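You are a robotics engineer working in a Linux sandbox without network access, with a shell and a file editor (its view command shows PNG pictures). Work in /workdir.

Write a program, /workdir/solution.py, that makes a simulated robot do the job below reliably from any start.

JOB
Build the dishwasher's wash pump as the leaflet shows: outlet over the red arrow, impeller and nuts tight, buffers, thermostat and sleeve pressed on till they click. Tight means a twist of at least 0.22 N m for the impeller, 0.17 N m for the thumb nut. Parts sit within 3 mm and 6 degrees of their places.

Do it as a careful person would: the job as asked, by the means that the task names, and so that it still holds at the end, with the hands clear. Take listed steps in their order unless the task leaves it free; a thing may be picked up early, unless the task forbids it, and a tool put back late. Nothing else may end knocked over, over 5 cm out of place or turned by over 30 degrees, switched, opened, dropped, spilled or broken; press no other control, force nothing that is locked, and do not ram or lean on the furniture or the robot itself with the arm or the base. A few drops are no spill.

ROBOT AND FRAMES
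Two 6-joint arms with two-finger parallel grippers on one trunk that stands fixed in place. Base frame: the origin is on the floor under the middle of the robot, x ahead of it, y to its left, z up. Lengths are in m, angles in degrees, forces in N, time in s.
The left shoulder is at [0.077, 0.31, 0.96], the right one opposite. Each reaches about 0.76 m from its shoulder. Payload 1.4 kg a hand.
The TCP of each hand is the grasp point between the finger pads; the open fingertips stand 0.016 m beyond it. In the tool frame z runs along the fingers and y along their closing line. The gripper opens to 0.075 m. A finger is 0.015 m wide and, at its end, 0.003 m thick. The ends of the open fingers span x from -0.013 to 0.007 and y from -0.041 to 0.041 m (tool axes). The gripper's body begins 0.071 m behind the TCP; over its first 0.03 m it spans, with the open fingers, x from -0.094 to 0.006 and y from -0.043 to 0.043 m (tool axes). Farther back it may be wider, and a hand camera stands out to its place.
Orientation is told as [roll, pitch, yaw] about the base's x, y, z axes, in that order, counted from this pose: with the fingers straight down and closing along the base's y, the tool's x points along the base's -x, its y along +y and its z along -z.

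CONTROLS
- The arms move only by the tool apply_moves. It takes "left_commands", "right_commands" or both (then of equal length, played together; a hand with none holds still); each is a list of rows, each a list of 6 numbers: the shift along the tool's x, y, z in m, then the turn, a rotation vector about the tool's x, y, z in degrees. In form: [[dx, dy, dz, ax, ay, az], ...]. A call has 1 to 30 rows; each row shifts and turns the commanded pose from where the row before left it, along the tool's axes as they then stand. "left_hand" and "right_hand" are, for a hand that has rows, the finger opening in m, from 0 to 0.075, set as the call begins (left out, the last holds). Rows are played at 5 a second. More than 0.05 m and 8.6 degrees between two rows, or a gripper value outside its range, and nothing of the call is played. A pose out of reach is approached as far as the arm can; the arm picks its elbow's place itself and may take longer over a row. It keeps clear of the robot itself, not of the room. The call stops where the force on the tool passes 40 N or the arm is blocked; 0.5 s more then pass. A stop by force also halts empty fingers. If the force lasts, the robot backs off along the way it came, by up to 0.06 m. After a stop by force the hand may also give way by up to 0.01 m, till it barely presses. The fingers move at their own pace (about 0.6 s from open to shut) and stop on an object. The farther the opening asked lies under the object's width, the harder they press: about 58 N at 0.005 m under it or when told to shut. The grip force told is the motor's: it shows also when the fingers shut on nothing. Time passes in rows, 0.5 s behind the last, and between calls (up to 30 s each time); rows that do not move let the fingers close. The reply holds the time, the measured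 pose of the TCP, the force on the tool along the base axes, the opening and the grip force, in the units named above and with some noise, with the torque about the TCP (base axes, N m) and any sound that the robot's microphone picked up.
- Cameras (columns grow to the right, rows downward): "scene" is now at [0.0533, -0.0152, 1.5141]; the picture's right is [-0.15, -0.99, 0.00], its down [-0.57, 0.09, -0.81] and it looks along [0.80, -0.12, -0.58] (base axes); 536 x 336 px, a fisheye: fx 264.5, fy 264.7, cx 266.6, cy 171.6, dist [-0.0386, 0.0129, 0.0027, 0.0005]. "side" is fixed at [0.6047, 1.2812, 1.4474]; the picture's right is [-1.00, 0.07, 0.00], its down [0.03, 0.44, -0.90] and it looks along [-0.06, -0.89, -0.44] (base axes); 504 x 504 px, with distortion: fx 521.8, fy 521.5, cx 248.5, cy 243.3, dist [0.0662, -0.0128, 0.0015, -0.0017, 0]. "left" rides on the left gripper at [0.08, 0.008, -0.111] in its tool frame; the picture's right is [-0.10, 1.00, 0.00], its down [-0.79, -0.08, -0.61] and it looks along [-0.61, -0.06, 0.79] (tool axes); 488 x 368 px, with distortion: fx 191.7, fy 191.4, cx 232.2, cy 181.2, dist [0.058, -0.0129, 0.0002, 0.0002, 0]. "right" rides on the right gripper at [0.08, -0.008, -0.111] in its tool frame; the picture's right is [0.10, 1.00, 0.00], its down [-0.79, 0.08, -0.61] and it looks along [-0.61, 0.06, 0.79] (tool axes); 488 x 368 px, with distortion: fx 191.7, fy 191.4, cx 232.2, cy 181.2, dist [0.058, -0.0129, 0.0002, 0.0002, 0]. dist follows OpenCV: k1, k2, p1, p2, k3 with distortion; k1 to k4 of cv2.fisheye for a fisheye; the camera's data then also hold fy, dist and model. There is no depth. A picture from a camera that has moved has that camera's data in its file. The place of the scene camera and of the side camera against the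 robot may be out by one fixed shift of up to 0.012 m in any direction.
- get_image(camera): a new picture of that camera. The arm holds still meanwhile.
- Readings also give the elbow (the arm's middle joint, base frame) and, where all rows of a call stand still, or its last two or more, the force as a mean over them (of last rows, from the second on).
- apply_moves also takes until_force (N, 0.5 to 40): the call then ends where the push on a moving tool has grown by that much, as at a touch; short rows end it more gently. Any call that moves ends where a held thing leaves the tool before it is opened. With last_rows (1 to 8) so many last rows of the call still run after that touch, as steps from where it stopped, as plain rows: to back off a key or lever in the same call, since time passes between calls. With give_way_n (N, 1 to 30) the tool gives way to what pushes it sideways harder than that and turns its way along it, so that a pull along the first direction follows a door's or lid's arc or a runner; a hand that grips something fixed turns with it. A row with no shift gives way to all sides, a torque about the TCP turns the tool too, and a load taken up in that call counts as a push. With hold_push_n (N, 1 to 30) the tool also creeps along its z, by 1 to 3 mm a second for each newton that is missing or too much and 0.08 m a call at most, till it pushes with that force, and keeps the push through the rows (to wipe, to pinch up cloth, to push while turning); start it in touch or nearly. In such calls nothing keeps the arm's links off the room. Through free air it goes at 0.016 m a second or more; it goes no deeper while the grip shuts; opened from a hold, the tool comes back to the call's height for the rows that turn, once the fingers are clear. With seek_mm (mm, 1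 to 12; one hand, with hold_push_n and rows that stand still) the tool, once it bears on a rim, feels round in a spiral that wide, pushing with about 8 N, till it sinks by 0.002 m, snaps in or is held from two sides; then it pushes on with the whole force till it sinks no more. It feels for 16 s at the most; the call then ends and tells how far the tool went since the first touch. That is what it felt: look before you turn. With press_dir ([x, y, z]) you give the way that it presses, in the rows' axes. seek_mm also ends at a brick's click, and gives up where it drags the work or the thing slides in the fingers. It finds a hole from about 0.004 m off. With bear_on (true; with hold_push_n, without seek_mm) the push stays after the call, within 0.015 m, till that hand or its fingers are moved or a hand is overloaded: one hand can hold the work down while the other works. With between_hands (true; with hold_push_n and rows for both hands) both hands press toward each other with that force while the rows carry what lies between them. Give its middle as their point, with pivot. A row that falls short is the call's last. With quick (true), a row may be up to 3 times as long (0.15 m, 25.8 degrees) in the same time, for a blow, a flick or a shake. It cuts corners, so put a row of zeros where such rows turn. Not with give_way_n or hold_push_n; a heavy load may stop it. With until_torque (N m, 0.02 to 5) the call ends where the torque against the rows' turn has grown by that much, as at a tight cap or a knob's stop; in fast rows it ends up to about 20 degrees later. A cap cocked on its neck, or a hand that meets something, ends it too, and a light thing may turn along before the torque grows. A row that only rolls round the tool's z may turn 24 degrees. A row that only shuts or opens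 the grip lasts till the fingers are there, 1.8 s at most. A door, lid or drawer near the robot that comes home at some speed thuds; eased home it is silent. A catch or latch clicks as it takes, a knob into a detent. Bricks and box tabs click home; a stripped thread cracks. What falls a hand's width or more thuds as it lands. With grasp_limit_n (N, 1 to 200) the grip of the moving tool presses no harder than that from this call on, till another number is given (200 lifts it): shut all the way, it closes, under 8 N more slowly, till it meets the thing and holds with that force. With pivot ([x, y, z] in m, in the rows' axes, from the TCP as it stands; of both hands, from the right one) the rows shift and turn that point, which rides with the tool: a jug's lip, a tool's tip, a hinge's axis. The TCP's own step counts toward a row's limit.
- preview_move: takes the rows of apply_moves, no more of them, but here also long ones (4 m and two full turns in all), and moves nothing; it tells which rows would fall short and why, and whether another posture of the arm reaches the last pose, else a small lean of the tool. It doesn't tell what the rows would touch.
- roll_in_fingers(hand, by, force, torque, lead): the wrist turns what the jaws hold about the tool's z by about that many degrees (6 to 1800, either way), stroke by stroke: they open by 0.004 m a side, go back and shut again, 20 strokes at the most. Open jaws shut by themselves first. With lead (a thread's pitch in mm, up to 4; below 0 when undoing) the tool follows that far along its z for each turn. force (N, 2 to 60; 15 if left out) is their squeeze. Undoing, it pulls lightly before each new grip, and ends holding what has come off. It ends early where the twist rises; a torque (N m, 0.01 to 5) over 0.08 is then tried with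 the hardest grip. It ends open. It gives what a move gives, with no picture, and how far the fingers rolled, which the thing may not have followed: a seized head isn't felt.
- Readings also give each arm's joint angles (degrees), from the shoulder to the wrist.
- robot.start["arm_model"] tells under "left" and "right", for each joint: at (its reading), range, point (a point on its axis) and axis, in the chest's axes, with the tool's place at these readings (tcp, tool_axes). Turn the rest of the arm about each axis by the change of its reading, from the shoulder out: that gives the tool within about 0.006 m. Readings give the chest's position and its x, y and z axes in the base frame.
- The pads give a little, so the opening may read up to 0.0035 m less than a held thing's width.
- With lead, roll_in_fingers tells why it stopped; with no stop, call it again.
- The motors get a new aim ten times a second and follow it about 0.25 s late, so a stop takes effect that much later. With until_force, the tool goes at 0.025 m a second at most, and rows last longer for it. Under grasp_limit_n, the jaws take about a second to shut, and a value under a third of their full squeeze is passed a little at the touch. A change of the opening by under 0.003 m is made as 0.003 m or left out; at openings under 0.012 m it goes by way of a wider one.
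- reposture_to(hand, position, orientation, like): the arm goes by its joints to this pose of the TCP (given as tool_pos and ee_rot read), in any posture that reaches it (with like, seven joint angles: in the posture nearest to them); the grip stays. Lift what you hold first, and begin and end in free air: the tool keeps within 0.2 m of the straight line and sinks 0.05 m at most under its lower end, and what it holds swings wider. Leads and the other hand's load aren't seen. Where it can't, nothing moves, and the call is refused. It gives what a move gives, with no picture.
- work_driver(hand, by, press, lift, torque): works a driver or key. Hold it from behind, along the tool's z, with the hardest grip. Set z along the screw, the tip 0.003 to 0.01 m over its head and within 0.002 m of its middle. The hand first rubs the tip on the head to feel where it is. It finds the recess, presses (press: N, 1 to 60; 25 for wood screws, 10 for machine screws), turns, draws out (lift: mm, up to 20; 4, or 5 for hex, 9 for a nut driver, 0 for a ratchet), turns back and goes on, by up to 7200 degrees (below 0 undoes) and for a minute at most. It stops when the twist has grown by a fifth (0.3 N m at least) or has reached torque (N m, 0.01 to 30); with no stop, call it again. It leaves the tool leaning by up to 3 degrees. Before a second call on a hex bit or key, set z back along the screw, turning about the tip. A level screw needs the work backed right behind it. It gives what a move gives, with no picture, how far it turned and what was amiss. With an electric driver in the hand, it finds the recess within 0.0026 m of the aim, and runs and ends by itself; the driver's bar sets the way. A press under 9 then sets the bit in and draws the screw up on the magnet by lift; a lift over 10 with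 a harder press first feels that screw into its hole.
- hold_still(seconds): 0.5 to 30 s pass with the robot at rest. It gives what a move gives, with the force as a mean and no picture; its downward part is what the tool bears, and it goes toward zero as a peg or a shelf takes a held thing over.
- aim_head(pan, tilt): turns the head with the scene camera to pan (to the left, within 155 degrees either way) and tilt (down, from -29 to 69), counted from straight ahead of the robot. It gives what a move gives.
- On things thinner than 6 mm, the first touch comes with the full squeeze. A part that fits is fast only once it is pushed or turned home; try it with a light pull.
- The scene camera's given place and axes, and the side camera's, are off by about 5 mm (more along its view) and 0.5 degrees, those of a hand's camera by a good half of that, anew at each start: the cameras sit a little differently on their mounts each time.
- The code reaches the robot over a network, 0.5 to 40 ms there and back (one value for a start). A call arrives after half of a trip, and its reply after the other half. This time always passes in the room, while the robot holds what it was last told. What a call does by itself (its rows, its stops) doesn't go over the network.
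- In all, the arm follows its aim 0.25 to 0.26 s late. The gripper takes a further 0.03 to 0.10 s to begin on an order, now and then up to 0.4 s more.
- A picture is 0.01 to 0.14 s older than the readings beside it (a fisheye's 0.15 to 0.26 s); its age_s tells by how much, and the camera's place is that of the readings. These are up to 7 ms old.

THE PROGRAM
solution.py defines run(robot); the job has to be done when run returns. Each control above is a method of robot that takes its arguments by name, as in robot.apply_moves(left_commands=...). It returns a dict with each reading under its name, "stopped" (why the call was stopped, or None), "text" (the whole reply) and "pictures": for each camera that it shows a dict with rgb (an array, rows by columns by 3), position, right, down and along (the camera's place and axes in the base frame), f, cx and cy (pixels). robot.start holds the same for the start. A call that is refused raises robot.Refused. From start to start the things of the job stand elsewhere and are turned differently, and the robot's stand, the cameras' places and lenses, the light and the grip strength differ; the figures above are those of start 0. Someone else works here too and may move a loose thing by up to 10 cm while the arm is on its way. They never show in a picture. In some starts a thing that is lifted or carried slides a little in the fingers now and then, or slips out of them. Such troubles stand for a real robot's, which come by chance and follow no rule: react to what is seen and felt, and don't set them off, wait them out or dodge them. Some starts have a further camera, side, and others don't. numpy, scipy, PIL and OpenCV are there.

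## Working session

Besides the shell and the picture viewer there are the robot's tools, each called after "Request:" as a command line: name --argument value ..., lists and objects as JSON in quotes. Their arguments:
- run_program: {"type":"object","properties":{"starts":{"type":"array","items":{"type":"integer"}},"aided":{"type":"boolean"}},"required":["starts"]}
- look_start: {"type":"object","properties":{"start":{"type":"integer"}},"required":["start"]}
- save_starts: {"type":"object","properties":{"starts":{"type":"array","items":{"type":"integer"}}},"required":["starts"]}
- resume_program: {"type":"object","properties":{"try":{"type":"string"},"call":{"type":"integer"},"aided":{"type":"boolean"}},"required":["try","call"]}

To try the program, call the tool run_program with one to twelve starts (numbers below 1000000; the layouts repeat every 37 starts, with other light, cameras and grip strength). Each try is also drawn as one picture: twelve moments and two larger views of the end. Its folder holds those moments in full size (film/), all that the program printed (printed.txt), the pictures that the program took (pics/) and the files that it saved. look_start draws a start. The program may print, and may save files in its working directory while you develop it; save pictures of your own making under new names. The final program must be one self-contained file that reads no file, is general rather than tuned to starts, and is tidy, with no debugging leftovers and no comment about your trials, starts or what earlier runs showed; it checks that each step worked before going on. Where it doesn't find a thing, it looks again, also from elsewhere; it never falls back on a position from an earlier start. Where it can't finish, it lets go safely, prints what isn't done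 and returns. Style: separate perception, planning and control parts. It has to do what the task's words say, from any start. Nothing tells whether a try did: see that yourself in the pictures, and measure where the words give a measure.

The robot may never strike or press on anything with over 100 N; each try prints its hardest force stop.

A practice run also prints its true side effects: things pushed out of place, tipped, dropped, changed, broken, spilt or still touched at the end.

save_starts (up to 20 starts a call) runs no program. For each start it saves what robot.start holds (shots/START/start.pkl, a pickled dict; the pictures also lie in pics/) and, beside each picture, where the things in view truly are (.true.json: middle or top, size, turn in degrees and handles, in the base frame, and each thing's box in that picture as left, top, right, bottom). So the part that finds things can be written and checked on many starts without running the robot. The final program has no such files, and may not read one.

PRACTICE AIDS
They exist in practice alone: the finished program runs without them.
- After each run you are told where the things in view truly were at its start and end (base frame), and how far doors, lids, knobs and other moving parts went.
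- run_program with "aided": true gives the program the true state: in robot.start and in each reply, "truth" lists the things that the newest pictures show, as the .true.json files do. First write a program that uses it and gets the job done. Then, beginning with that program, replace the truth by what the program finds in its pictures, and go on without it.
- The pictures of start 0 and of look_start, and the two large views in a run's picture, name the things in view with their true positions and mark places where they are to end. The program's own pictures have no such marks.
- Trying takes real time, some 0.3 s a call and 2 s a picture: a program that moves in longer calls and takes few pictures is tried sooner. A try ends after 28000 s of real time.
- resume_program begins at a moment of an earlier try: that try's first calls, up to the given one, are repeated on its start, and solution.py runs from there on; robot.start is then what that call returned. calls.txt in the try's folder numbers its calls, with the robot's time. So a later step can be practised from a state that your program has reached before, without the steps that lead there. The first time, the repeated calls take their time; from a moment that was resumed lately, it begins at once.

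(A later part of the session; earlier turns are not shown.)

```bash
cd /workdir && cat src/j_job.py
```

```text
# =============================================================================================
# The job
# =============================================================================================

# A step of the leaflet: the part, what it sits on and where, the heights over that place at
# which it is threaded and at which it is clear of everything, and how it is made fast.
# When all three nuts are on, the first two are gone over again.
Step = namedtuple('Step', 'part base place gate clear fixing', defaults=(0., None))
STEPS = [Step('buffer', 'motor', (*pin, BASE_TOP), 12.3, fixing='click') for pin in PINS] + [
    Step('capacitor', 'motor', (*CUP, BASE_TOP), 20.8),
    Step('slinger', 'motor', (0, 0, 52), 50.7),
    Step('seal plate', 'motor', (0, 0, 62), 66.1),
    Step('seal seat', 'motor', (0, 0, 66.5), 36.2),
    Step('spring seal', 'motor', (0, 0, 78.5), 24.2, fixing='push'),
    Step('impeller', 'motor', (0, 0, 92.5), 10.2, fixing='thread'),
    Step('gasket', 'seal plate', (0, 0, 4.5), 9., 44., 'stretch'),
    Step('heater tube', 'seal plate', (0, 0, 4.5), 9.5, 44.),
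    Step('guide ring', 'heater tube', (0, 0, 22.5), 21.),
    Step('housing', 'motor', (0, 0, 70.5), 17.6, 58.),
] + [Step('nut', 'motor', (*stud, 118), 10.1, fixing='thread') for stud in STUDS + STUDS[:2]] + [
    Step('thermostat', 'housing', (*SOCKET, 52), 9.1, fixing='click'),
    Step('sleeve', 'housing', (0, 0, 47), 27., fixing='click'),
    Step('clamp ring', 'sleeve', (0, 0, 3.5), 36.1),
]
# Where the fingertips press on a part that has to go further down, and how far apart they are.
Poke = namedtuple('Poke', 'height opening radius', defaults=(0., 0.))
POKES = {'buffer': Poke(19.6), 'thermostat': Poke(27), 'sleeve': Poke(3.5, 38.5),
         'slinger': Poke(3, 16.5), 'gasket': Poke(4, radius=43.7)}
ATTEMPTS = 12
WORK_PLACE = (390., 0, TABLE_HEIGHT)  # where both arms reach the motor well
MAT = np.array([(-115., -40, 0), (0, 40, 0)])  # the motor's places on its mat, in the bench's frame


class Job(Builder):
    """The steps of the leaflet, each checked, and tried again where it has not worked."""

    def __init__(self, robot):
        super().__init__(robot)
        self.fitted, self.tight = [], set()

    def loose(self, name):
        return [part for part in self.world.found() if part.name == name and part not in self.fitted]

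    def set_up(self):
        """Finds everything, and draws the motor nearer if the arms would hardly reach it."""
        world = self.world
        self.find_bench()
        self.survey(lambda: all(part.parent is not None for part in world.parts))
        place = np.clip(transform(inverse(world.pose(world.bench)), WORK_PLACE), *MAT)
        for _ in range(4):
            seat = Seat(world.bench, pose(place, world.motor.local[:3, :3]))
            if norm(difference(seat.local, world.motor.local)[:2]) < 25:
                break
            try:
                plan = self.planner.transfer(world.motor, world.pose(world.motor), seat)
                if plan is None:
                    break
                if self.pick(plan.side, world.motor, plan.grip):
                    self.drag(plan.side, transform(world.pose(world.bench), place))
                    self.leave_motor(plan.side, seat)
                else:
                    self.find_motor()
            except Trouble as trouble:
                note('TROUBLE', trouble)
                for side in SIGN:
                    self.leave_motor(side, seat)
                self.find_motor()

    def leave_motor(self, side, seat):
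        motor = self.world.motor
        if self.held(side) is motor:
            self.let_go(side, motor, seat)
            self.world.constrain(motor, seat.base, seat.local, [2, 3, 4], spread(0, .05, .02, 0)[2:5])
            self.world.loosen(motor, spread(2, 0, 0, 3))
        self.rise(side)
        self.look(side, motor)

    def rise(self, side):
        """Takes a hand up off whatever it is near."""
        if Obstacles(self.world).gap(self.tool(side), *self.planner.body(side)) < 20:
            self.lift(side, 60)

    def seat_for(self, step):
        base = next(thing for thing in [self.world.motor] + self.fitted if thing.name == step.base)
        return Seat(base, pose(step.place), step.gate, max(step.gate, step.clear),
                    -90 * DEG * (step.fixing == 'thread'), (step.gate + 2) * (step.fixing == 'stretch'),
                    FIRM_PUSH * (step.fixing in ('click', 'push')))

    def choose(self, name, seat):
        """The next move toward having a part of this kind on its seat: a thing and the plan for it.
        The part may have to be righted, or go by way of a free place, or have a neighbour moved."""
        world, planner = self.world, self.planner
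        things = sorted(self.loose(name), key=lambda thing: (
            thing.fallen, round(tilt_of(thing.local) / .3), norm(world.place(thing)[:2])))
        for thing in things:
            if thing.fallen and name in TIPPED and thing.parent is world.bench:
                self.examine(thing)
            if thing.parent is None:
                raise Trouble('the %s is not where it seemed to be' % name)
            if name in TIPPED and is_tipped(thing.local):
                plan = planner.righting(thing)
            else:
                plan = planner.transfer(thing, world.pose(thing), seat) or planner.detour(thing, seat)
            if plan:
                return thing, plan
        for move in filter(None, map(planner.clearing, things)):
            return move
        if things:
            raise Trouble('no hand can bring the %s to its place' % name)
        for part in world.parts:
            part.fallen |= part.parent is None
        raise Lost('the %s is not to be found' % name)

    def seat_to_suit(self, side, thing, seat):
        """The turn of a seat that suits the way in which a part sits in the hand."""
        chosen = self.planner.placing(side, thing.name, inverse(thing.local), seat, Obstacles(self.world))[1]
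        if chosen is None:
            raise Trouble('the %s sits badly in the fingers' % thing.name)
        return chosen

    def fetch(self, name, seat):
        """Takes up a part; returns the hand, the part and the turn of the seat that suits the grip."""
        world = self.world
        for side in SIGN:
            thing = self.held(side)
            if thing and thing.name == name:
                return side, thing, self.seat_to_suit(side, thing, seat)
            if thing:
                self.put_away(side, thing)
        for _ in range(7):
            self.survey(lambda: self.loose(name))
            thing, plan = self.choose(name, seat)
            side, height = plan.side, 35 if thing.parent is world.bench else seat.clear + 15
            note('plan', name, side, plan.score, plan.seat.base.name, 'lean', tilt_of(-plan.grip) / DEG)
            if not self.pick(side, thing, plan.grip):
                self.rise(side)
                self.look(side, thing, seek=True)
                continue
            self.lift(side, height)
            self.check_hold(side, thing)
            world.loosen(thing, SLIDE)
            self.check_hold(side, thing, self.look(side, thing).get(thing, 1))
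            note('in hand', difference(thing.local, inverse(plan.grip))[:3], difference(thing.local, inverse(plan.grip))[3:] / DEG)
            if plan.seat.base is world.bench:
                self.put_down(side, thing, plan.seat)
            elif rows_between(thing.local, inverse(plan.grip)) < .4:
                return side, thing, plan.seat
            else:
                return side, thing, self.seat_to_suit(side, thing, seat)
        raise Trouble('the %s could not be taken up' % name)

    def put_away(self, side, thing):
        """Sets a held part down at a free place, or where it came from, as gently as the hand can."""
        world, planner = self.world, self.planner
        spots, grip = planner.places_near_arm(side, thing, 10), inverse(thing.local)
        opening = min(world.hands[side].opening + 10, FULL_OPENING)
        if thing in self.origins:
            spots.append(transform(world.pose(world.bench) @ self.origins[thing], thing.shape.middle))
            spots[-1][2] = world.support_height(spots[-1])
        for _, release in releases(thing.name, grip, opening, rest_tilts(thing.name))[:4]:
            seat = planner.setting_down(side, grip, opening, release, spots, Obstacles(world))[1]
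            if seat:
                return self.put_down(side, thing, seat)
        raise Trouble('there is no place to set the %s down' % thing.name)

    def still_holds(self, side, thing):
        hand = self.world.hands[side]
        if hand.opening < hand.width - 3:
            return False
        self.world.loosen(thing, SLIDE)
        return self.look(side, thing).get(thing, 0) > GONE * .7 or not HOLDS[thing.name].nip

    def recover(self, trouble, seat):
        """Empties the hands and takes them up, so that the step can be tried again. A part that
        only seemed to have slipped stays in the hand."""
        world, dropped = self.world, []
        self.planner.arm_gap += 10 * isinstance(trouble, Crowded)
        for side in SIGN:
            thing, hand = self.held(side), world.hands[side]
            if thing and self.threaded(thing, seat):
                self.rig.ease(side)
                self.let_go(side, thing, seat)
                world.loosen(thing, spread(0, 1 + .5 * max(self.height(thing, seat), 0), 0, 0))
            elif thing and not self.still_holds(side, thing):
                dropped.append((thing, world.place(thing)))
                world.lose(thing)
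            elif thing and isinstance(trouble, Slipped):
                return
            elif thing:
                self.rise(side)
                self.put_away(side, thing)
            self.rise(side)
        for thing, site in dropped:
            self.search(thing, site, seat)
        self.find_motor()

    def spots_on(self, thing):
        """Points to press on, with headings for the hand. A ring is pressed where it is highest."""
        height, _, radius = POKES[thing.name]
        if not radius:
            return [(Z * height, heading, 0) for heading in HEADINGS]
        there, points = self.world.pose(thing), ring(radius, height, 24)
        return [(point, bearing(there[:3, :3] @ (point * (1, 1, 0))) + way * 90 * DEG, 2 * there[2, :3] @ point)
                for point in points for way in (1, -1)]

    def drive_home(self, side, thing, seat, fixing, attempt):
        """Takes a held part the rest of its way, makes it fast, and lets go of it."""
        foot = thing.local[:3, 3]
        if fixing == 'stretch':
            self.align(side, thing, seat)
        else:
            if not self.threaded(thing, seat):
                self.thread(side, thing, seat)
            self.run_down(side, thing, seat, loose=fixing is None)
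        if fixing == 'thread':
            self.screw(side, thing, seat)
            self.tight.add(thing)
        elif fixing == 'click' and tilt_of(-self.tool(side)) < 50 * DEG and not HOLDS[thing.name].aside:
            self.press(side, foot, FIRM_PUSH)
        elif fixing == 'push':
            self.press(side, foot, FIRM_PUSH, self.height(thing, seat) - 2)
        elif fixing != 'stretch':
            self.press(side, foot, min(3.5 + 6 * attempt, 16))
        self.let_go(side, thing, seat)
        self.world.loosen(thing, spread(0, 1 + .5 * max(self.height(thing, seat), 0), 0, 0))

    def sits_well(self, side, thing, seat, leeway):
        """Takes the hand away and looks whether a part is on its seat."""
        merit = 0
        for height in (25, max(35, thing.shape.height - 10)):
            self.lift(side, height)
            merit = max(merit, self.watch(thing))
        for camera in (side, OTHER[side]):
            if merit < GONE:
                merit = self.inspect(camera, thing, 200.)
        if merit < GONE:
            self.search(thing, self.world.place(thing), seat)
            if thing.parent is not seat.base:
                return False
        twist = self.offset(thing, seat)[0]
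        note('RESULT', thing.name, 'merit', merit, -twist[:3], twist[3:] / DEG, 'z', self.world.relative(thing, self.world.motor)[2, 3], true_of(thing))
        return max(norm(twist[:2]) - 1, abs(twist[2]), norm(twist[3:]) * thing.shape.radius) < leeway

    def attempt(self, step, seat, count):
        """Does what is still missing of a step; returns the hand that worked and the part."""
        world = self.world
        thing = next((part for part in self.loose(step.part) if self.threaded(part, seat)), None)
        if thing is None:
            side, thing, seat = self.fetch(step.part, seat)
            if not self.bring(side, thing, seat):
                self.find_motor()
                self.bring(side, thing, self.seat_to_suit(side, thing, seat))
            self.drive_home(side, thing, seat, step.fixing, 0)
        elif step.part in POKES and not (step.part in ('buffer', 'thermostat') and count % 2):
            most = FIRM_PUSH if step.fixing == 'click' else min(6 + 4 * count, 22)
            side = self.poke(thing, self.spots_on(thing), POKES[step.part].opening, most)
        else:
            plan = self.planner.transfer(thing, world.pose(thing), seat)
            if plan is None or not self.pick(plan.side, thing, plan.grip):
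                raise Trouble('the %s cannot be taken hold of again' % step.part)
            side = plan.side
            self.drive_home(side, thing, seat, step.fixing, count)
        return side, thing

    def carry_out(self, step):
        world, seat, clicks = self.world, self.seat_for(step), self.rig.clicks
        self.planner.arm_gap, trouble, last_trouble = ARM_GAP, None, None
        for part in [part for part in self.fitted if part.name == step.part and self.threaded(part, seat)]:
            self.fitted.remove(part)
            self.tight.discard(part)
        for count in range(ATTEMPTS):
            try:
                if trouble:
                    self.recover(trouble, seat)
                trouble = None
                side, thing = self.attempt(step, seat, count)
                fast = {'click': self.rig.clicks > clicks, 'thread': thing in self.tight}.get(step.fixing, True)
                if self.sits_well(side, thing, seat, 4 if step.fixing in ('click', 'thread') else 2.4) and fast:
                    self.fitted.append(thing)
                    world.loosen(world.motor, spread(.2, 0, 0, .1))
                    return
            except Trouble as new_trouble:
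                note('TROUBLE', new_trouble)
                if isinstance(new_trouble, Lost) and isinstance(last_trouble, Lost):
                    raise
                trouble = last_trouble = new_trouble
        raise Trouble(str(trouble or 'the %s does not get home' % step.part))

    def withdraw(self, seat):
        """Lets go of what is held, as safely as can be, and parks both hands."""
        for _ in range(3):
            with contextlib.suppress(Trouble):
                return self.recover(None, seat)
        for side in SIGN:
            with contextlib.suppress(Trouble):
                if self.held(side):
                    self.let_down(side, self.held(side))
                self.rise(side)
                self.park(side)

    def let_down(self, side, thing):
        """Lowers a held thing onto whatever is under it, and lets go."""
        world = self.world
        there = world.set_over(thing, world.pose(thing), transform(world.pose(thing), thing.shape.middle))
        seat = Seat(world.bench, inverse(world.pose(world.bench)) @ there)
        with contextlib.suppress(Trouble):
            self.sink(side, thing, seat, -1, 6, 3)
        self.rig.ease(side)
        self.let_go(side, thing, seat)


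def run(robot):
    job, left = Job(robot), list(STEPS)
    try:
        job.set_up()
        while left:
            job.carry_out(left[0])
            left.pop(0)
        job.go_both({side: job.parking(side) for side in SIGN})
        print('The pump is assembled.')
    except Exception as trouble:
        print('Stopped:', trouble)
        print('Not done:', ', '.join(step.part for step in left) or 'parking the hands')
        job.withdraw(job.seat_for((left or STEPS)[0]))
```

```bash
cd /workdir && cat src/f_plan.py
```

```text
# =============================================================================================
# Planning: grips, viewpoints and routes that the arms can reach without touching anything
# =============================================================================================

PINCH = np.array([2., 0, 16.5])  # the point between the fingertips that is set on a part's axis
TOE = np.array([5.5, 0, 16.5])  # the fingertips' lowest corner when the hand leans forward
# How a part is held: its width, the fingertips' height on it, the squeeze (N), the room that
# each finger leaves on the way down, how far to the side of the part's axis the fingers close,
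# and, for rubber that has to stay round, how little they close into it.
Hold = namedtuple('Hold', 'width tip squeeze room aside nip', defaults=(6., 0., 0.))
HOLDS = {
    'motor': Hold(7.7, 62, 50), 'buffer': Hold(22, 7, 40), 'capacitor': Hold(28, 34, 30),
    'slinger': Hold(15, 3.3, 10, 3.5, nip=2.2), 'seal plate': Hold(29.6, 5.3, 45),
    'seal seat': Hold(20.6, 7, 35), 'spring seal': Hold(23, 4, 40), 'impeller': Hold(52, 4, 34),
    'gasket': Hold(4.5, -.8, 20, aside=43), 'heater tube': Hold(72, 17, 30),
    'guide ring': Hold(72, 5, 20), 'housing': Hold(29, 55, 50), 'nut': Hold(24, 5, 60),
    'sleeve': Hold(5.5, 31, 20, 5, aside=16.2), 'thermostat': Hold(14, 19, 55),
    'clamp ring': Hold(44, 2.5, 8),
}
# How a tipped part is held; its `tip` is the place on its axis that the pads are set on.
TIPPED_HOLDS = {
    'buffer': Hold(22.6, 10, 30), 'capacitor': Hold(28, 28, 30), 'slinger': Hold(24, 1.5, 10, 4, nip=3),
    'seal seat': Hold(20.6, 6, 30), 'spring seal': Hold(23, 9, 35), 'impeller': Hold(52, 8.5, 34),
    'nut': Hold(24, 9.5, 40), 'sleeve': Hold(37.8, 20, 10, nip=6),
}
PAD = np.array([-.5, 0, 13.])  # the point of the pads about which a tipped part is righted
RIGHTING_LEANS = np.array([-34, -27, -18, 0, 20, 30, 38, 45]) * DEG
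LEANS = np.array([15, 8, 22, 29, 36, 42]) * DEG
HEADINGS = np.arange(0, 360, 15) * DEG
LEAST_GAP, LEAST_MARGIN, TRAVEL_GAP, ARM_GAP = 2., 4., 14., 15.
HOVER = 45.  # height from which a hand comes straight down on its work
ROW_SHIFT, ROW_TURN = 46., 8.2 * DEG
NO_POINTS = np.empty((0, 3))

# Where a part is to go: its pose on a base; the heights over that pose at which it is threaded
# onto or into something, and at which it is clear of everything; how far the hand must be free
# to turn it; the height at which it is let go because the fingers find no room below; and how
# hard it is pushed (N).
Seat = namedtuple('Seat', 'base local gate clear twist drop push', defaults=(0., 0., 0., 0., 0.))
Plan = namedtuple('Plan', 'score side grip seat')


def hold_for(name, there):
    return TIPPED_HOLDS[name] if name in TIPPED_HOLDS and is_tipped(there) else HOLDS[name]


def opening_for(hold, room=6.):
    return min(hold.width + 2 * min(room, hold.room), FULL_OPENING)


def hover_for(name):
    return max(HOVER, SHAPES[name].height + 15 - HOLDS[name].tip)


def grip_on(name, heading, lean, aside=0.):
    """A tool pose in the frame of an upright part."""
    tips = pose(Z * (HOLDS[name].tip + 4.5 * abs(np.sin(lean))), hand_axes(heading, lean))
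    return tips @ pose(Y * aside - PINCH)


def grips_on(name, there):
    """Tool poses in the frame of a part that rests at this pose. Grips under one key differ
    only by a turn that leaves the part looking the same."""
    hold, folds = HOLDS[name], SHAPES[name].folds
    if is_lying(there):
        middle = pose(transform(there, Z * hold.tip) - 5.2 * Z)
        for way, lean in itertools.product((1, -1), range(-30, 45, 10)):
            tips = middle @ pose(axes=hand_axes(bearing(way * there[:3, 2]), lean * DEG))
            yield (way, lean), inverse(there) @ raised(tips, 5 * abs(np.sin(lean * DEG))) @ pose(-PINCH)
        return
    for heading, lean, aside in itertools.product(HEADINGS, LEANS, {hold.aside, -hold.aside}):
        kind = round(heading / DEG) % (360 // folds) if folds else 0
        yield (kind, lean, aside), grip_on(name, heading, lean, aside)


def righting_grips(name, there):
    """Tool poses in the frame of a tipped part whose fingers close across its axis, at their
    lowest and a little higher. Grips under one key differ only by a turn about the axis."""
    middle = transform(there, Z * TIPPED_HOLDS[name].tip)
    headings = [bearing(way * there[:3, 2]) for way in (1, -1)] if is_lying(there) else HEADINGS
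    for heading, lean, higher in itertools.product(headings, RIGHTING_LEANS, (0, 2.5)):
        tool = pose(middle + Z * higher, hand_axes(heading, lean)) @ pose(-PAD)
        yield (heading * is_lying(there), lean, higher), inverse(there) @ tool


def releases(name, grip, opening, tilts):
    """The ways to let go of a held part so that it comes to rest at one of these tilts, the
    gentlest first: how rough each is, and the part's pose then over a spot at the origin."""
    corners = np.concatenate([transform(inverse(shift), hull.corners) for hull, shift in gripper_pieces(opening)])
    ways, shape = [], SHAPES[name]
    doubt = (28 if np.diff(rest_tilts(name)).max(initial=0) > 100 * DEG else 10) * DEG
    for lean in np.arange(-78, 67, 3) * DEG:
        tool = pose(axes=hand_axes(0, lean))
        there = tool @ inverse(grip)
        rests = {rest_tilt(name, tilt_of(there) + leeway) for leeway in (-doubt, doubt)}
        if len(rests) == 1 and min(rests) in tilts:
            foot = transform(there, shape.cloud)[:, 2].min()
            floor = min(foot, np.min(transform(tool, corners)[:, 2] - np.where(corners[:, 2] > 5, .5, 5)))
            shift = transform(there, shape.middle) * (1, 1, 0) + Z * floor
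            ways.append((abs(tilt_of(there) - min(rests)) / (5 * DEG) + (foot - floor) / 3, pose(-shift) @ there))
    return sorted(ways, key=lambda way: way[0])


def stations(length):
    """Shares of a way that is `length` rows long, with short steps at both ends."""
    result, left = [], length
    for stride in itertools.chain((.12, .45), itertools.repeat(.9)):
        if result and left < .03:
            break
        result.insert(0, left)
        left -= stride
    return np.array([result[0] / 3] * bool(result[0] > .45) + result) / length


def rows_between(a, b):
    gap = difference(b, a)
    return max(norm(gap[:3]) / ROW_SHIFT, norm(gap[3:]) / ROW_TURN, 1e-6)


def arm_balls(side, q, opening):
    """Balls (x, y, z, radius) that enclose an arm."""
    tool, places, axes = chain(side, q)
    links = np.r_[np.linspace(places[1], places[2], 5), np.linspace(places[2], places[3], 7),
                  places[4] + np.outer([0, 76], axes[4])]
    hand = np.array([(-44, 0, -120, 42), (88, 0, -117, 30), (40, 0, -120, 24)] + [
        (x, way * y, z, r) for way in (1, -1) for x, y, z, r in (
            (-18, 30, -68, 34), (-68, 30, -64, 36), (-18, opening / 2 + 4, -28, 26),
            (-3, opening / 2, 4, 14))])
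    radii = np.repeat([44., 52., 42.], [5, 7, 2])
    return np.r_[np.c_[links, radii], np.c_[transform(tool, hand[:, :3]), hand[:, 3]]]


def gap_between(balls, others):
    return np.min(norm(balls[:, None, :3] - others[:, :3]) - balls[:, 3:] - others[:, 3])


def body_gap(side, q):
    """How far a forearm and its hand stay clear of the robot's trunk and deck."""
    balls = arm_balls(side, q, 50)[8:]
    nearest = np.clip(balls[:, :3], DECK.corners.min(axis=0), DECK.corners.max(axis=0))
    return min(gap_between(balls, TRUNK) + 8, np.min(norm(balls[:, :3] - nearest) - balls[:, 3]) - 2)


def pushing_aim(side, q, push):
    """The aim of an arm that pushes down with so many newtons; it, too, must be a free pose."""
    return q + lead_for(side, q, -Z * push, PINCH)


class Obstacles:
    """The things on the bench as a cloud of points, with the table and the leaflet."""

    def __init__(self, world, ignore=(), floor=0.):
        self.world, self.floor = world, floor  # floor: a layer over the table that is kept out of
        self.points = np.concatenate([NO_POINTS] + [
            transform(world.pose(thing), thing.shape.cloud) for thing in world.found()
            if thing not in ignore and not isinstance(thing.parent, Hand)])

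    def gap(self, tool, pieces, load=NO_POINTS, fingertips=0.):
        """The least distance to anything from hulls and a load's points that ride with the tool.
        The fingertips may come nearer to the table by the given length."""
        world, load = self.world, transform(tool, load)
        corners = np.concatenate([transform(tool @ inverse(shift), hull.corners)
                                  for hull, shift in pieces] + [load])
        above = corners[:, 2] - world.support_height(corners) - self.floor
        above[norm(transform(inverse(tool), corners)[:, ::2] - PINCH[::2]) < 12] += fingertips
        x, y, z = transform(inverse(world.pose(world.bench)), corners).T
        leaflet = np.max([LEAFLET_FOOT + .15 * z - x, abs(y) - LEAFLET_SIDE, z - LEAFLET_TOP], axis=0)
        near = self.points[np.all((self.points > corners.min(axis=0) - 30)
                                  & (self.points < corners.max(axis=0) + 30), axis=1)]
        gap = min(above.min(), leaflet.min(), 30, cloud_gap(near, tool, pieces))
        if len(load) and len(near):
            gap = min(gap, cKDTree(near).query(load, distance_upper_bound=30)[0].min() - 2)
        return gap


def cloud_gap(points, tool, pieces):
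    local = transform(inverse(tool), points)
    return min(hull.distance(transform(shift, local)).min(initial=99) for hull, shift in pieces)


class Planner:
    """Chooses how to do each move; it moves nothing."""

    def __init__(self, world):
        self.world, self.arm_gap = world, ARM_GAP

    def body(self, side):
        """The hulls of a hand as it is now, and the points of what it holds."""
        hand = self.world.hands[side]
        load = [transform(thing.local, thing.shape.cloud[::3])
                for thing in self.world.things if thing.parent is hand]
        return gripper_pieces(hand.opening), np.concatenate([NO_POINTS] + load)

    def margin(self, side, tools):
        """How far the poses lie within the arm's reach and clear of the robot's body."""
        least = np.inf
        for tool in tools:
            q, margin = self.world.joints_for(side, tool)
            least = min(least, margin)
            if least < LEAST_MARGIN:
                break
            least = min(least, body_gap(side, q))
        return least

    def tool_score(self, side, tool, opening, obstacles, rise, push=0.):
        """How good a pose is to work and push in and to rise from; None if it can't be taken."""
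        margin = self.margin(side, [tool, raised(tool, rise)])
        if push and margin >= LEAST_MARGIN:
            margin = min(margin, body_gap(side, pushing_aim(side, self.world.joints_for(side, tool)[0], push)) + 4)
        if margin < LEAST_MARGIN:
            return None
        pieces = gripper_pieces(opening)
        room = min(obstacles.gap(raised(tool, 2.5), pieces, fingertips=8),
                   obstacles.gap(raised(tool, 20), pieces))
        if room < LEAST_GAP:
            return None
        return 3 * np.log(min(room, 10)) + 1.5 * np.log(min(margin, 25))

    def strain(self, side, tool):
        """How far an arm is from its middle posture, and from the lean and the short reach at
        which it is stiffest."""
        return (.8 * abs(self.world.joints_for(side, tool)[0][4:]).sum() + 5 * abs(tilt_of(-tool) - LEANS[0])
                + (norm((tool[:3, 3] - shoulder(side))[:2]) / 330) ** 2)

    def picking(self, side, name, grip, there, obstacles):
        """How good a grip is for taking up a part that rests at this pose; None if it won't do."""
        tool, opening = there @ grip, opening_for(hold_for(name, there))
        score, pieces = self.tool_score(side, tool, opening, obstacles, hover_for(name)), gripper_pieces(opening)
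        points = transform(there, SHAPES[name].cloud)
        if score is None or min(cloud_gap(points, raised(tool, z), pieces)
                                for z in (0, 8, 16)) < (2 if name == 'motor' else -1.5):
            return None
        return score - self.strain(side, tool)

    def picks(self, name, there, grips, obstacles):
        """For each hand the best of each kind of grip, as plans without a seat."""
        best = {}
        for (kind, grip), side in itertools.product(grips, SIGN):
            score = self.picking(side, name, grip, there, obstacles)
            if score is not None and ((side, kind) not in best or score > best[side, kind].score):
                best[side, kind] = Plan(score, side, grip, None)
        return list(best.values())

    def placing(self, side, name, grip, seat, obstacles):
        """The best of a seat's equivalent turns for a part held with this grip, and its score."""
        folds, best = SHAPES[name].folds, (None, None)
        if tilt_of(seat.local) > .1 or name == 'motor':
            turns = [0]
        elif folds and seat.base is not self.world.bench:
            turns = np.arange(folds) * 2 * np.pi / folds
        else:
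            turns = HEADINGS
        above, rise = self.world.pose(seat.base), seat.clear + 20 - seat.drop
        for turn in turns:
            local = seat.local @ turned(Z * turn)
            scores = []
            for twist in np.linspace(0, seat.twist, 1 + int(abs(seat.twist) / .5)):
                tool = raised(above @ local @ turned(Z * twist), seat.drop) @ grip
                scores.append(self.tool_score(side, tool, opening_for(HOLDS[name], 4), obstacles, rise, seat.push))
                if scores[-1] is None:
                    break
            if scores[-1] is not None:
                score = min(scores) - self.strain(side, above @ local @ grip)
                if best[0] is None or score > best[0]:
                    best = score, seat._replace(local=local)
        return best

    def transfer(self, thing, there, seat):
        """The best way for one hand to bring a part from this pose to a seat, or None."""
        obstacles, plans = Obstacles(self.world, self.world.family(thing)), []
        for pick in self.picks(thing.name, there, grips_on(thing.name, there), obstacles):
            score, chosen = self.placing(pick.side, thing.name, pick.grip, seat, obstacles)
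            if chosen:
                plans.append(pick._replace(score=pick.score + score, seat=chosen))
        return max(plans, key=lambda plan: plan.score, default=None)

    def touch(self, thing, spots, opening, push):
        """The best way to set the fingertips on a thing, or None. Each spot is a point in the
        thing's frame, a heading of the hand in the room and a bonus."""
        there, plans = self.world.pose(thing), []
        obstacles = Obstacles(self.world, [thing] + [thing.parent] * (thing.parent is not self.world.motor))
        for side, (spot, heading, bonus), lean in itertools.product(SIGN, spots, LEANS):
            tool = pose(transform(there, spot), hand_axes(heading, lean)) @ pose(-TOE)
            score = self.tool_score(side, tool, opening, obstacles, HOVER, push)
            if score is not None:
                plans.append(Plan(score + bonus - 2 * self.strain(side, tool), side, inverse(there) @ tool, None))
        return max(plans, key=lambda plan: plan.score, default=None)

    def twist_range(self, side, thing, tool_at):
        """The angles between which a hand can turn a part on its seat, with a half turn at most."""
        obstacles, ends = Obstacles(self.world, [thing]), [0., 0.]
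        for _, (k, step) in itertools.product(range(17), enumerate((-10 * DEG, 10 * DEG))):
            if ends[1] - ends[0] < 175 * DEG and self.tool_score(
                    side, tool_at(ends[k] + step, 0), opening_for(HOLDS[thing.name], 5), obstacles, 8) is not None:
                ends[k] += step
        return ends

    def free_places(self, thing, towards):
        """Clear, level places on the bench for a part, those nearest to a point first."""
        world = self.world
        grid = np.stack(np.meshgrid(np.arange(TABLE_FRONT, LEAFLET_FOOT, 10.),
                                    np.arange(-450, 451, 10.), 0), -1).reshape(-1, 3)
        grid = grid[grid[:, 0] > TABLE_FRONT + thing.shape.radius + 12]
        spots, radius = transform(world.pose(world.bench), grid), max(thing.shape.radius, thing.shape.height / 2)
        spots[:, 2] = world.support_height(spots)
        others = Obstacles(world, [thing] + world.trays).points[:, :2]
        room = cKDTree(others).query(spots[:, :2])[0] - radius
        free = (room > 12) & (world.motor_margin(spots) < -radius - 12) & (abs(world.tray_margin(spots)) > radius + 14)
        spots, cost = spots[free], (norm((spots - towards)[:, :2]) - 3 * np.minimum(room, 40))[free]
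        while len(spots):
            best = spots[cost.argmin()]
            yield best
            apart = norm(spots - best) > 45
            spots, cost = spots[apart], cost[apart]

    def detour(self, thing, seat):
        """A move to a free place from which the part can go on to its seat, or None."""
        world, there = self.world, self.world.pose(thing)
        ways = resting_ways(thing.name)
        rests = ways[0][::3] if is_lying(there) else ways[-1][:1]
        for towards in ((330, 0, 0), (380, 260, 0), (380, -260, 0)):
            for spot in itertools.islice(self.free_places(thing, towards), 4):
                for rest in rests:
                    local = inverse(world.pose(world.bench)) @ pose(spot) @ rest
                    if is_lying(there):
                        spin = np.arctan2(there[2, 1], there[2, 0]) - np.arctan2(local[2, 1], local[2, 0])
                        local = local @ turned(-Z * spin)
                    plan = self.transfer(thing, there, Seat(world.bench, local))
                    if plan and self.transfer(thing, world.pose(world.bench) @ plan.seat.local, seat):
                        return plan
        return None

    def setting_down(self, side, grip, opening, release, spots, obstacles):
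        """The best seat on the bench for a part that is let go in this way, and its score. A part
        that stays on its side is best laid across the arm, where it is easy to take up again."""
        world, best = self.world, (None, None)
        for (rank, spot), heading in itertools.product(enumerate(spots), HEADINGS):
            there = pose(spot) @ turned(Z * heading) @ release
            score = self.tool_score(side, there @ grip, opening, obstacles, HOVER)
            if score is not None:
                along = abs(there[:3, 2] @ polar(1, bearing(spot - shoulder(side))))
                score -= self.strain(side, there @ grip) + .3 * rank + 4 * along * is_lying(there)
                if best[0] is None or score > best[0]:
                    best = score, Seat(world.bench, inverse(world.pose(world.bench)) @ there)
        return best

    def places_near_arm(self, side, thing, count):
        return list(itertools.islice(self.free_places(thing, (390, 270 * SIGN[side], 0)), count))

    def righting(self, thing):
        """The best way to set a tipped part down nearer to upright or, failing that, at a place
        where that is easier; None if it can't be taken up at all."""
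        there, obstacles = self.world.pose(thing), Obstacles(self.world, [thing])
        picks = self.picks(thing.name, there, righting_grips(thing.name, there), obstacles)
        spots = {side: self.places_near_arm(side, thing, 5) for side in SIGN}
        tilts, now = rest_tilts(thing.name), rest_tilt(thing.name, tilt_of(there))
        opening = opening_for(TIPPED_HOLDS[thing.name])
        for goals, roughest in ((tilts[tilts < now], 8 if is_lying(there) else 40), ([now], 8)):
            ways = [(pick.score / 2 - roughness, pick, release) for pick in picks
                    for roughness, release in releases(thing.name, pick.grip, opening, goals)[:3]
                    if roughness < roughest]
            for score, pick, release in sorted(ways, key=lambda way: -way[0])[:24]:
                seat = self.setting_down(pick.side, pick.grip, opening, release, spots[pick.side], obstacles)[1]
                if seat:
                    return pick._replace(score=score, seat=seat)
        return None

    def clearing(self, thing):
        """A loose part that lies close to this one, and a plan that moves it away; or None."""
        world = self.world

        def gap(other):
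            return norm((world.place(other) - world.place(thing))[:2]) - other.shape.radius - thing.shape.radius

        for other in sorted((part for part in world.parts if part is not thing and part.parent is world.bench
                             and not is_tipped(part.local) and gap(part) < 25), key=gap):
            for spot in itertools.islice(self.free_places(other, world.place(other)), 8):
                if norm(spot - world.place(thing)) > other.shape.radius + thing.shape.radius + 45:
                    seat = Seat(world.bench, inverse(world.pose(world.bench)) @ pose(spot))
                    plan = self.transfer(other, world.pose(other), seat)
                    if plan:
                        return other, plan
        return None

    def straight(self, side, start, goal, pace=1.):
        """Joint path along a straight line between two true tool poses."""
        solved = [self.world.joints_for(side, between(start, goal, share))
                  for share in stations(rows_between(start, goal) / pace)]
        if min(margin for _, margin in solved) < -6:
            raise Crowded('a pose is out of reach')
        return [q for q, _ in solved]

    def swing(self, side, start, goal):
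        """Joint path on which all joints turn in step."""
        tools = [forward(side, q) for q in np.linspace(start, goal, 7)]
        length = 6 * max(rows_between(a, b) for a, b in zip(tools, tools[1:]))
        return [start + share * (goal - start) for share in stations(length)]

    def arms_gap(self, side, q):
        other = self.world.hands[OTHER[side]]
        return gap_between(arm_balls(side, q, self.world.hands[side].opening),
                           arm_balls(other.side, other.q, other.opening))

    def keep_apart(self, paths):
        """Do the arms stay clear of each other when they follow their paths together?"""
        if len(paths) < 2:
            return True
        balls = [[arm_balls(side, q, FULL_OPENING) for q in path] for side, path in paths.items()]
        return all(gap_between(*(own[min(k, len(own) - 1)] for own in balls)) > self.arm_gap
                   for k in range(max(map(len, balls))))

    def above(self, side, tool, level):
        """The pose at a higher level over a tool pose, drawn in or out as the arm's reach asks."""
        inward = polar(1, bearing(shoulder(side) - tool[:3, 3]))
        lifted = raised(tool, max(level - tool[2, 3], 0))
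        for shift in (0, 10, -10, 20, -20, 35, -35, 50, -50) if level > tool[2, 3] + HOVER else (0,):
            if self.world.joints_for(side, pose(inward * shift) @ lifted)[1] > -4 * (not shift):
                return pose(inward * shift) @ lifted
        return None

    def route(self, side, goal):
        """Joint path up, across and down to a tool pose, as low as is safe; None if none is."""
        world, hand = self.world, self.world.hands[side]
        unseen = max((part.shape.height for part in world.parts if part.parent is None), default=0)
        start, body, obstacles = world.pose(hand), self.body(side), Obstacles(world, floor=unseen)
        apart = min(self.arm_gap, self.arms_gap(side, hand.q) - 1)
        off_body = min(0, body_gap(side, hand.q) - 1)
        roomiest, ends = (LEAST_GAP + 2, None), [start, goal]
        for level in min(start[2, 3], goal[2, 3]) + np.r_[0:301:25]:
            higher = [self.above(side, end, level) for end in (start, goal)]
            ends = [old if new is None else new for old, new in zip(ends, higher)]
            first, last = (world.joints_for(side, end)[0] for end in ends)
            across, room = np.linspace(first, last, int(2 * rows_between(*ends)) + 2), np.inf
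            for q in across[np.argsort(np.arange(len(across)) * .618 % 1)][::-1]:
                room = min(room, obstacles.gap(world.tool_at(side, q), *body))
                if room <= roomiest[0]:
                    break
            else:
                up = self.straight(side, start, ends[0]) if ends[0][2, 3] > start[2, 3] else []
                down = self.straight(side, ends[1], goal) if ends[1][2, 3] > goal[2, 3] else []
                path = up + self.swing(side, first, last) + down
                if all(self.arms_gap(side, q) > apart and body_gap(side, q) > off_body for q in path):
                    roomiest = room, path
                    if room > TRAVEL_GAP:
                        break
        return roomiest[1]

    def aimed(self, side, target, distance, heading, lean, ahead=14 * DEG, aside=0., roll=0.):
        """The tool pose in which the hand's camera has the target at the given angles from z."""
        axes = hand_axes(heading, lean) @ rotation(Z * roll)
        sight = axes @ rotation(X * aside) @ rotation(-Y * ahead) @ Z
        return pose(target - distance * sight - axes @ self.world.cameras[side].local[:3, 3], axes)

    def viewpoint(self, side, target, distance, turn=0., least_lean=0.):
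        """A pose from which a hand's camera looks at the target as steeply as it can."""
        obstacles, body = Obstacles(self.world), self.body(side)
        heading = .6 * bearing(target - shoulder(side)) + turn
        for farther, lean in itertools.product((0, 50, 100), np.arange(least_lean, 62 * DEG, 5 * DEG)):
            tool = self.aimed(side, target, distance + farther, heading, lean)
            if self.margin(side, [tool]) > 8 and obstacles.gap(tool, *body) > 25:
                return tool
        return None

    def lookout(self, side, thing, tools, elsewhere=False):
        """A pose from which one hand watches what the other holds, if asked not from where it is.
        `tools` are the poses that the other hand takes in its work, the most delicate one first."""
        world, worker = self.world, self.world.hands[OTHER[side]]
        joints = [world.joints_for(worker.side, tool)[0] for tool in tools]
        balls = np.concatenate([arm_balls(worker.side, q, worker.opening + 10) for q in joints])
        there = tools[0] @ inverse(world.pose(worker)) @ world.pose(thing)
        target = there[:3, 3]
        own_sight = target - transform(tools[0], world.cameras[worker.side].local[:3, 3])
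        radial, now = bearing(target - shoulder(side)), world.pose(world.hands[side])
        choices = [(now, 1.15)] + [
            (self.aimed(side, target, distance, radial + turn * DEG, lean * DEG, 8 * DEG,
                        aside * DEG, roll * DEG), 1.)
            for distance, turn, lean, (aside, roll) in itertools.product(
                (175, 210, 250, 310), range(-75, 76, 25), (25, 42, 58),
                ((0, 0), (30, 0), (-30, 0), (0, 60), (0, -60)))]
        ranked, sight_now = [], target - world.place(world.cameras[side])
        for tool, bonus in choices:
            q, margin = world.joints_for(side, tool)
            if margin > 6 and gap_between(arm_balls(side, q, FULL_OPENING), np.r_[balls, TRUNK[:1]]) > self.arm_gap + 8:
                sight = target - transform(tool, world.cameras[side].local[:3, 3])
                if not elsewhere or sine_between(sight, sight_now) > .35:
                    ranked.append((bonus * sine_between(sight, own_sight) * 200 / norm(sight), tool))
        obstacles, pieces, best = Obstacles(world), gripper_pieces(FULL_OPENING), (.15, None)
        for score, tool in sorted(ranked, key=lambda r: -r[0]):
            if score > best[0] and self.margin(side, [tool]) > 6 and obstacles.gap(tool, pieces) > 20:
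                camera = tool @ world.cameras[side].local
                shown = self.share_shown(thing.shape, there, camera, [
                    (tools[0], gripper_pieces(worker.opening)), (tool, gripper_pieces(FULL_OPENING, False))])
                best = max(best, (score * shown, tool), key=lambda r: r[0])
        return best[1]

    def in_sight(self, side, thing):
        """Would a hand's camera show a thing well from where it is?"""
        world = self.world
        camera = world.pose(world.cameras[side])
        grippers = [(world.pose(hand), gripper_pieces(hand.opening, hand.side != side))
                    for hand in world.hands.values()]
        return (norm(world.place(thing) - camera[:3, 3]) < 370
                and self.share_shown(thing.shape, world.pose(thing), camera, grippers) > .15)

    @staticmethod
    def share_shown(shape, there, camera, grippers):
        """How much of a part's edges a camera would see past the grippers."""
        eye = transform(inverse(there), camera[:3, 3])
        points = shape.edges(eye, .02)[0]
        points = transform(there, points[~shape.hides(points, eye)])
        seen = transform(inverse(camera), points)
        shown = np.all(abs(seen[:, :2]) < seen[:, 2:] * (1.05, .82), axis=1)
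        for tool, pieces in grippers:
            for hull, shift in pieces:
                local = shift @ inverse(tool)
                shown &= ~hull.hides(transform(local, points), transform(local, camera[:3, 3]), .8)
        return shown.mean()
```

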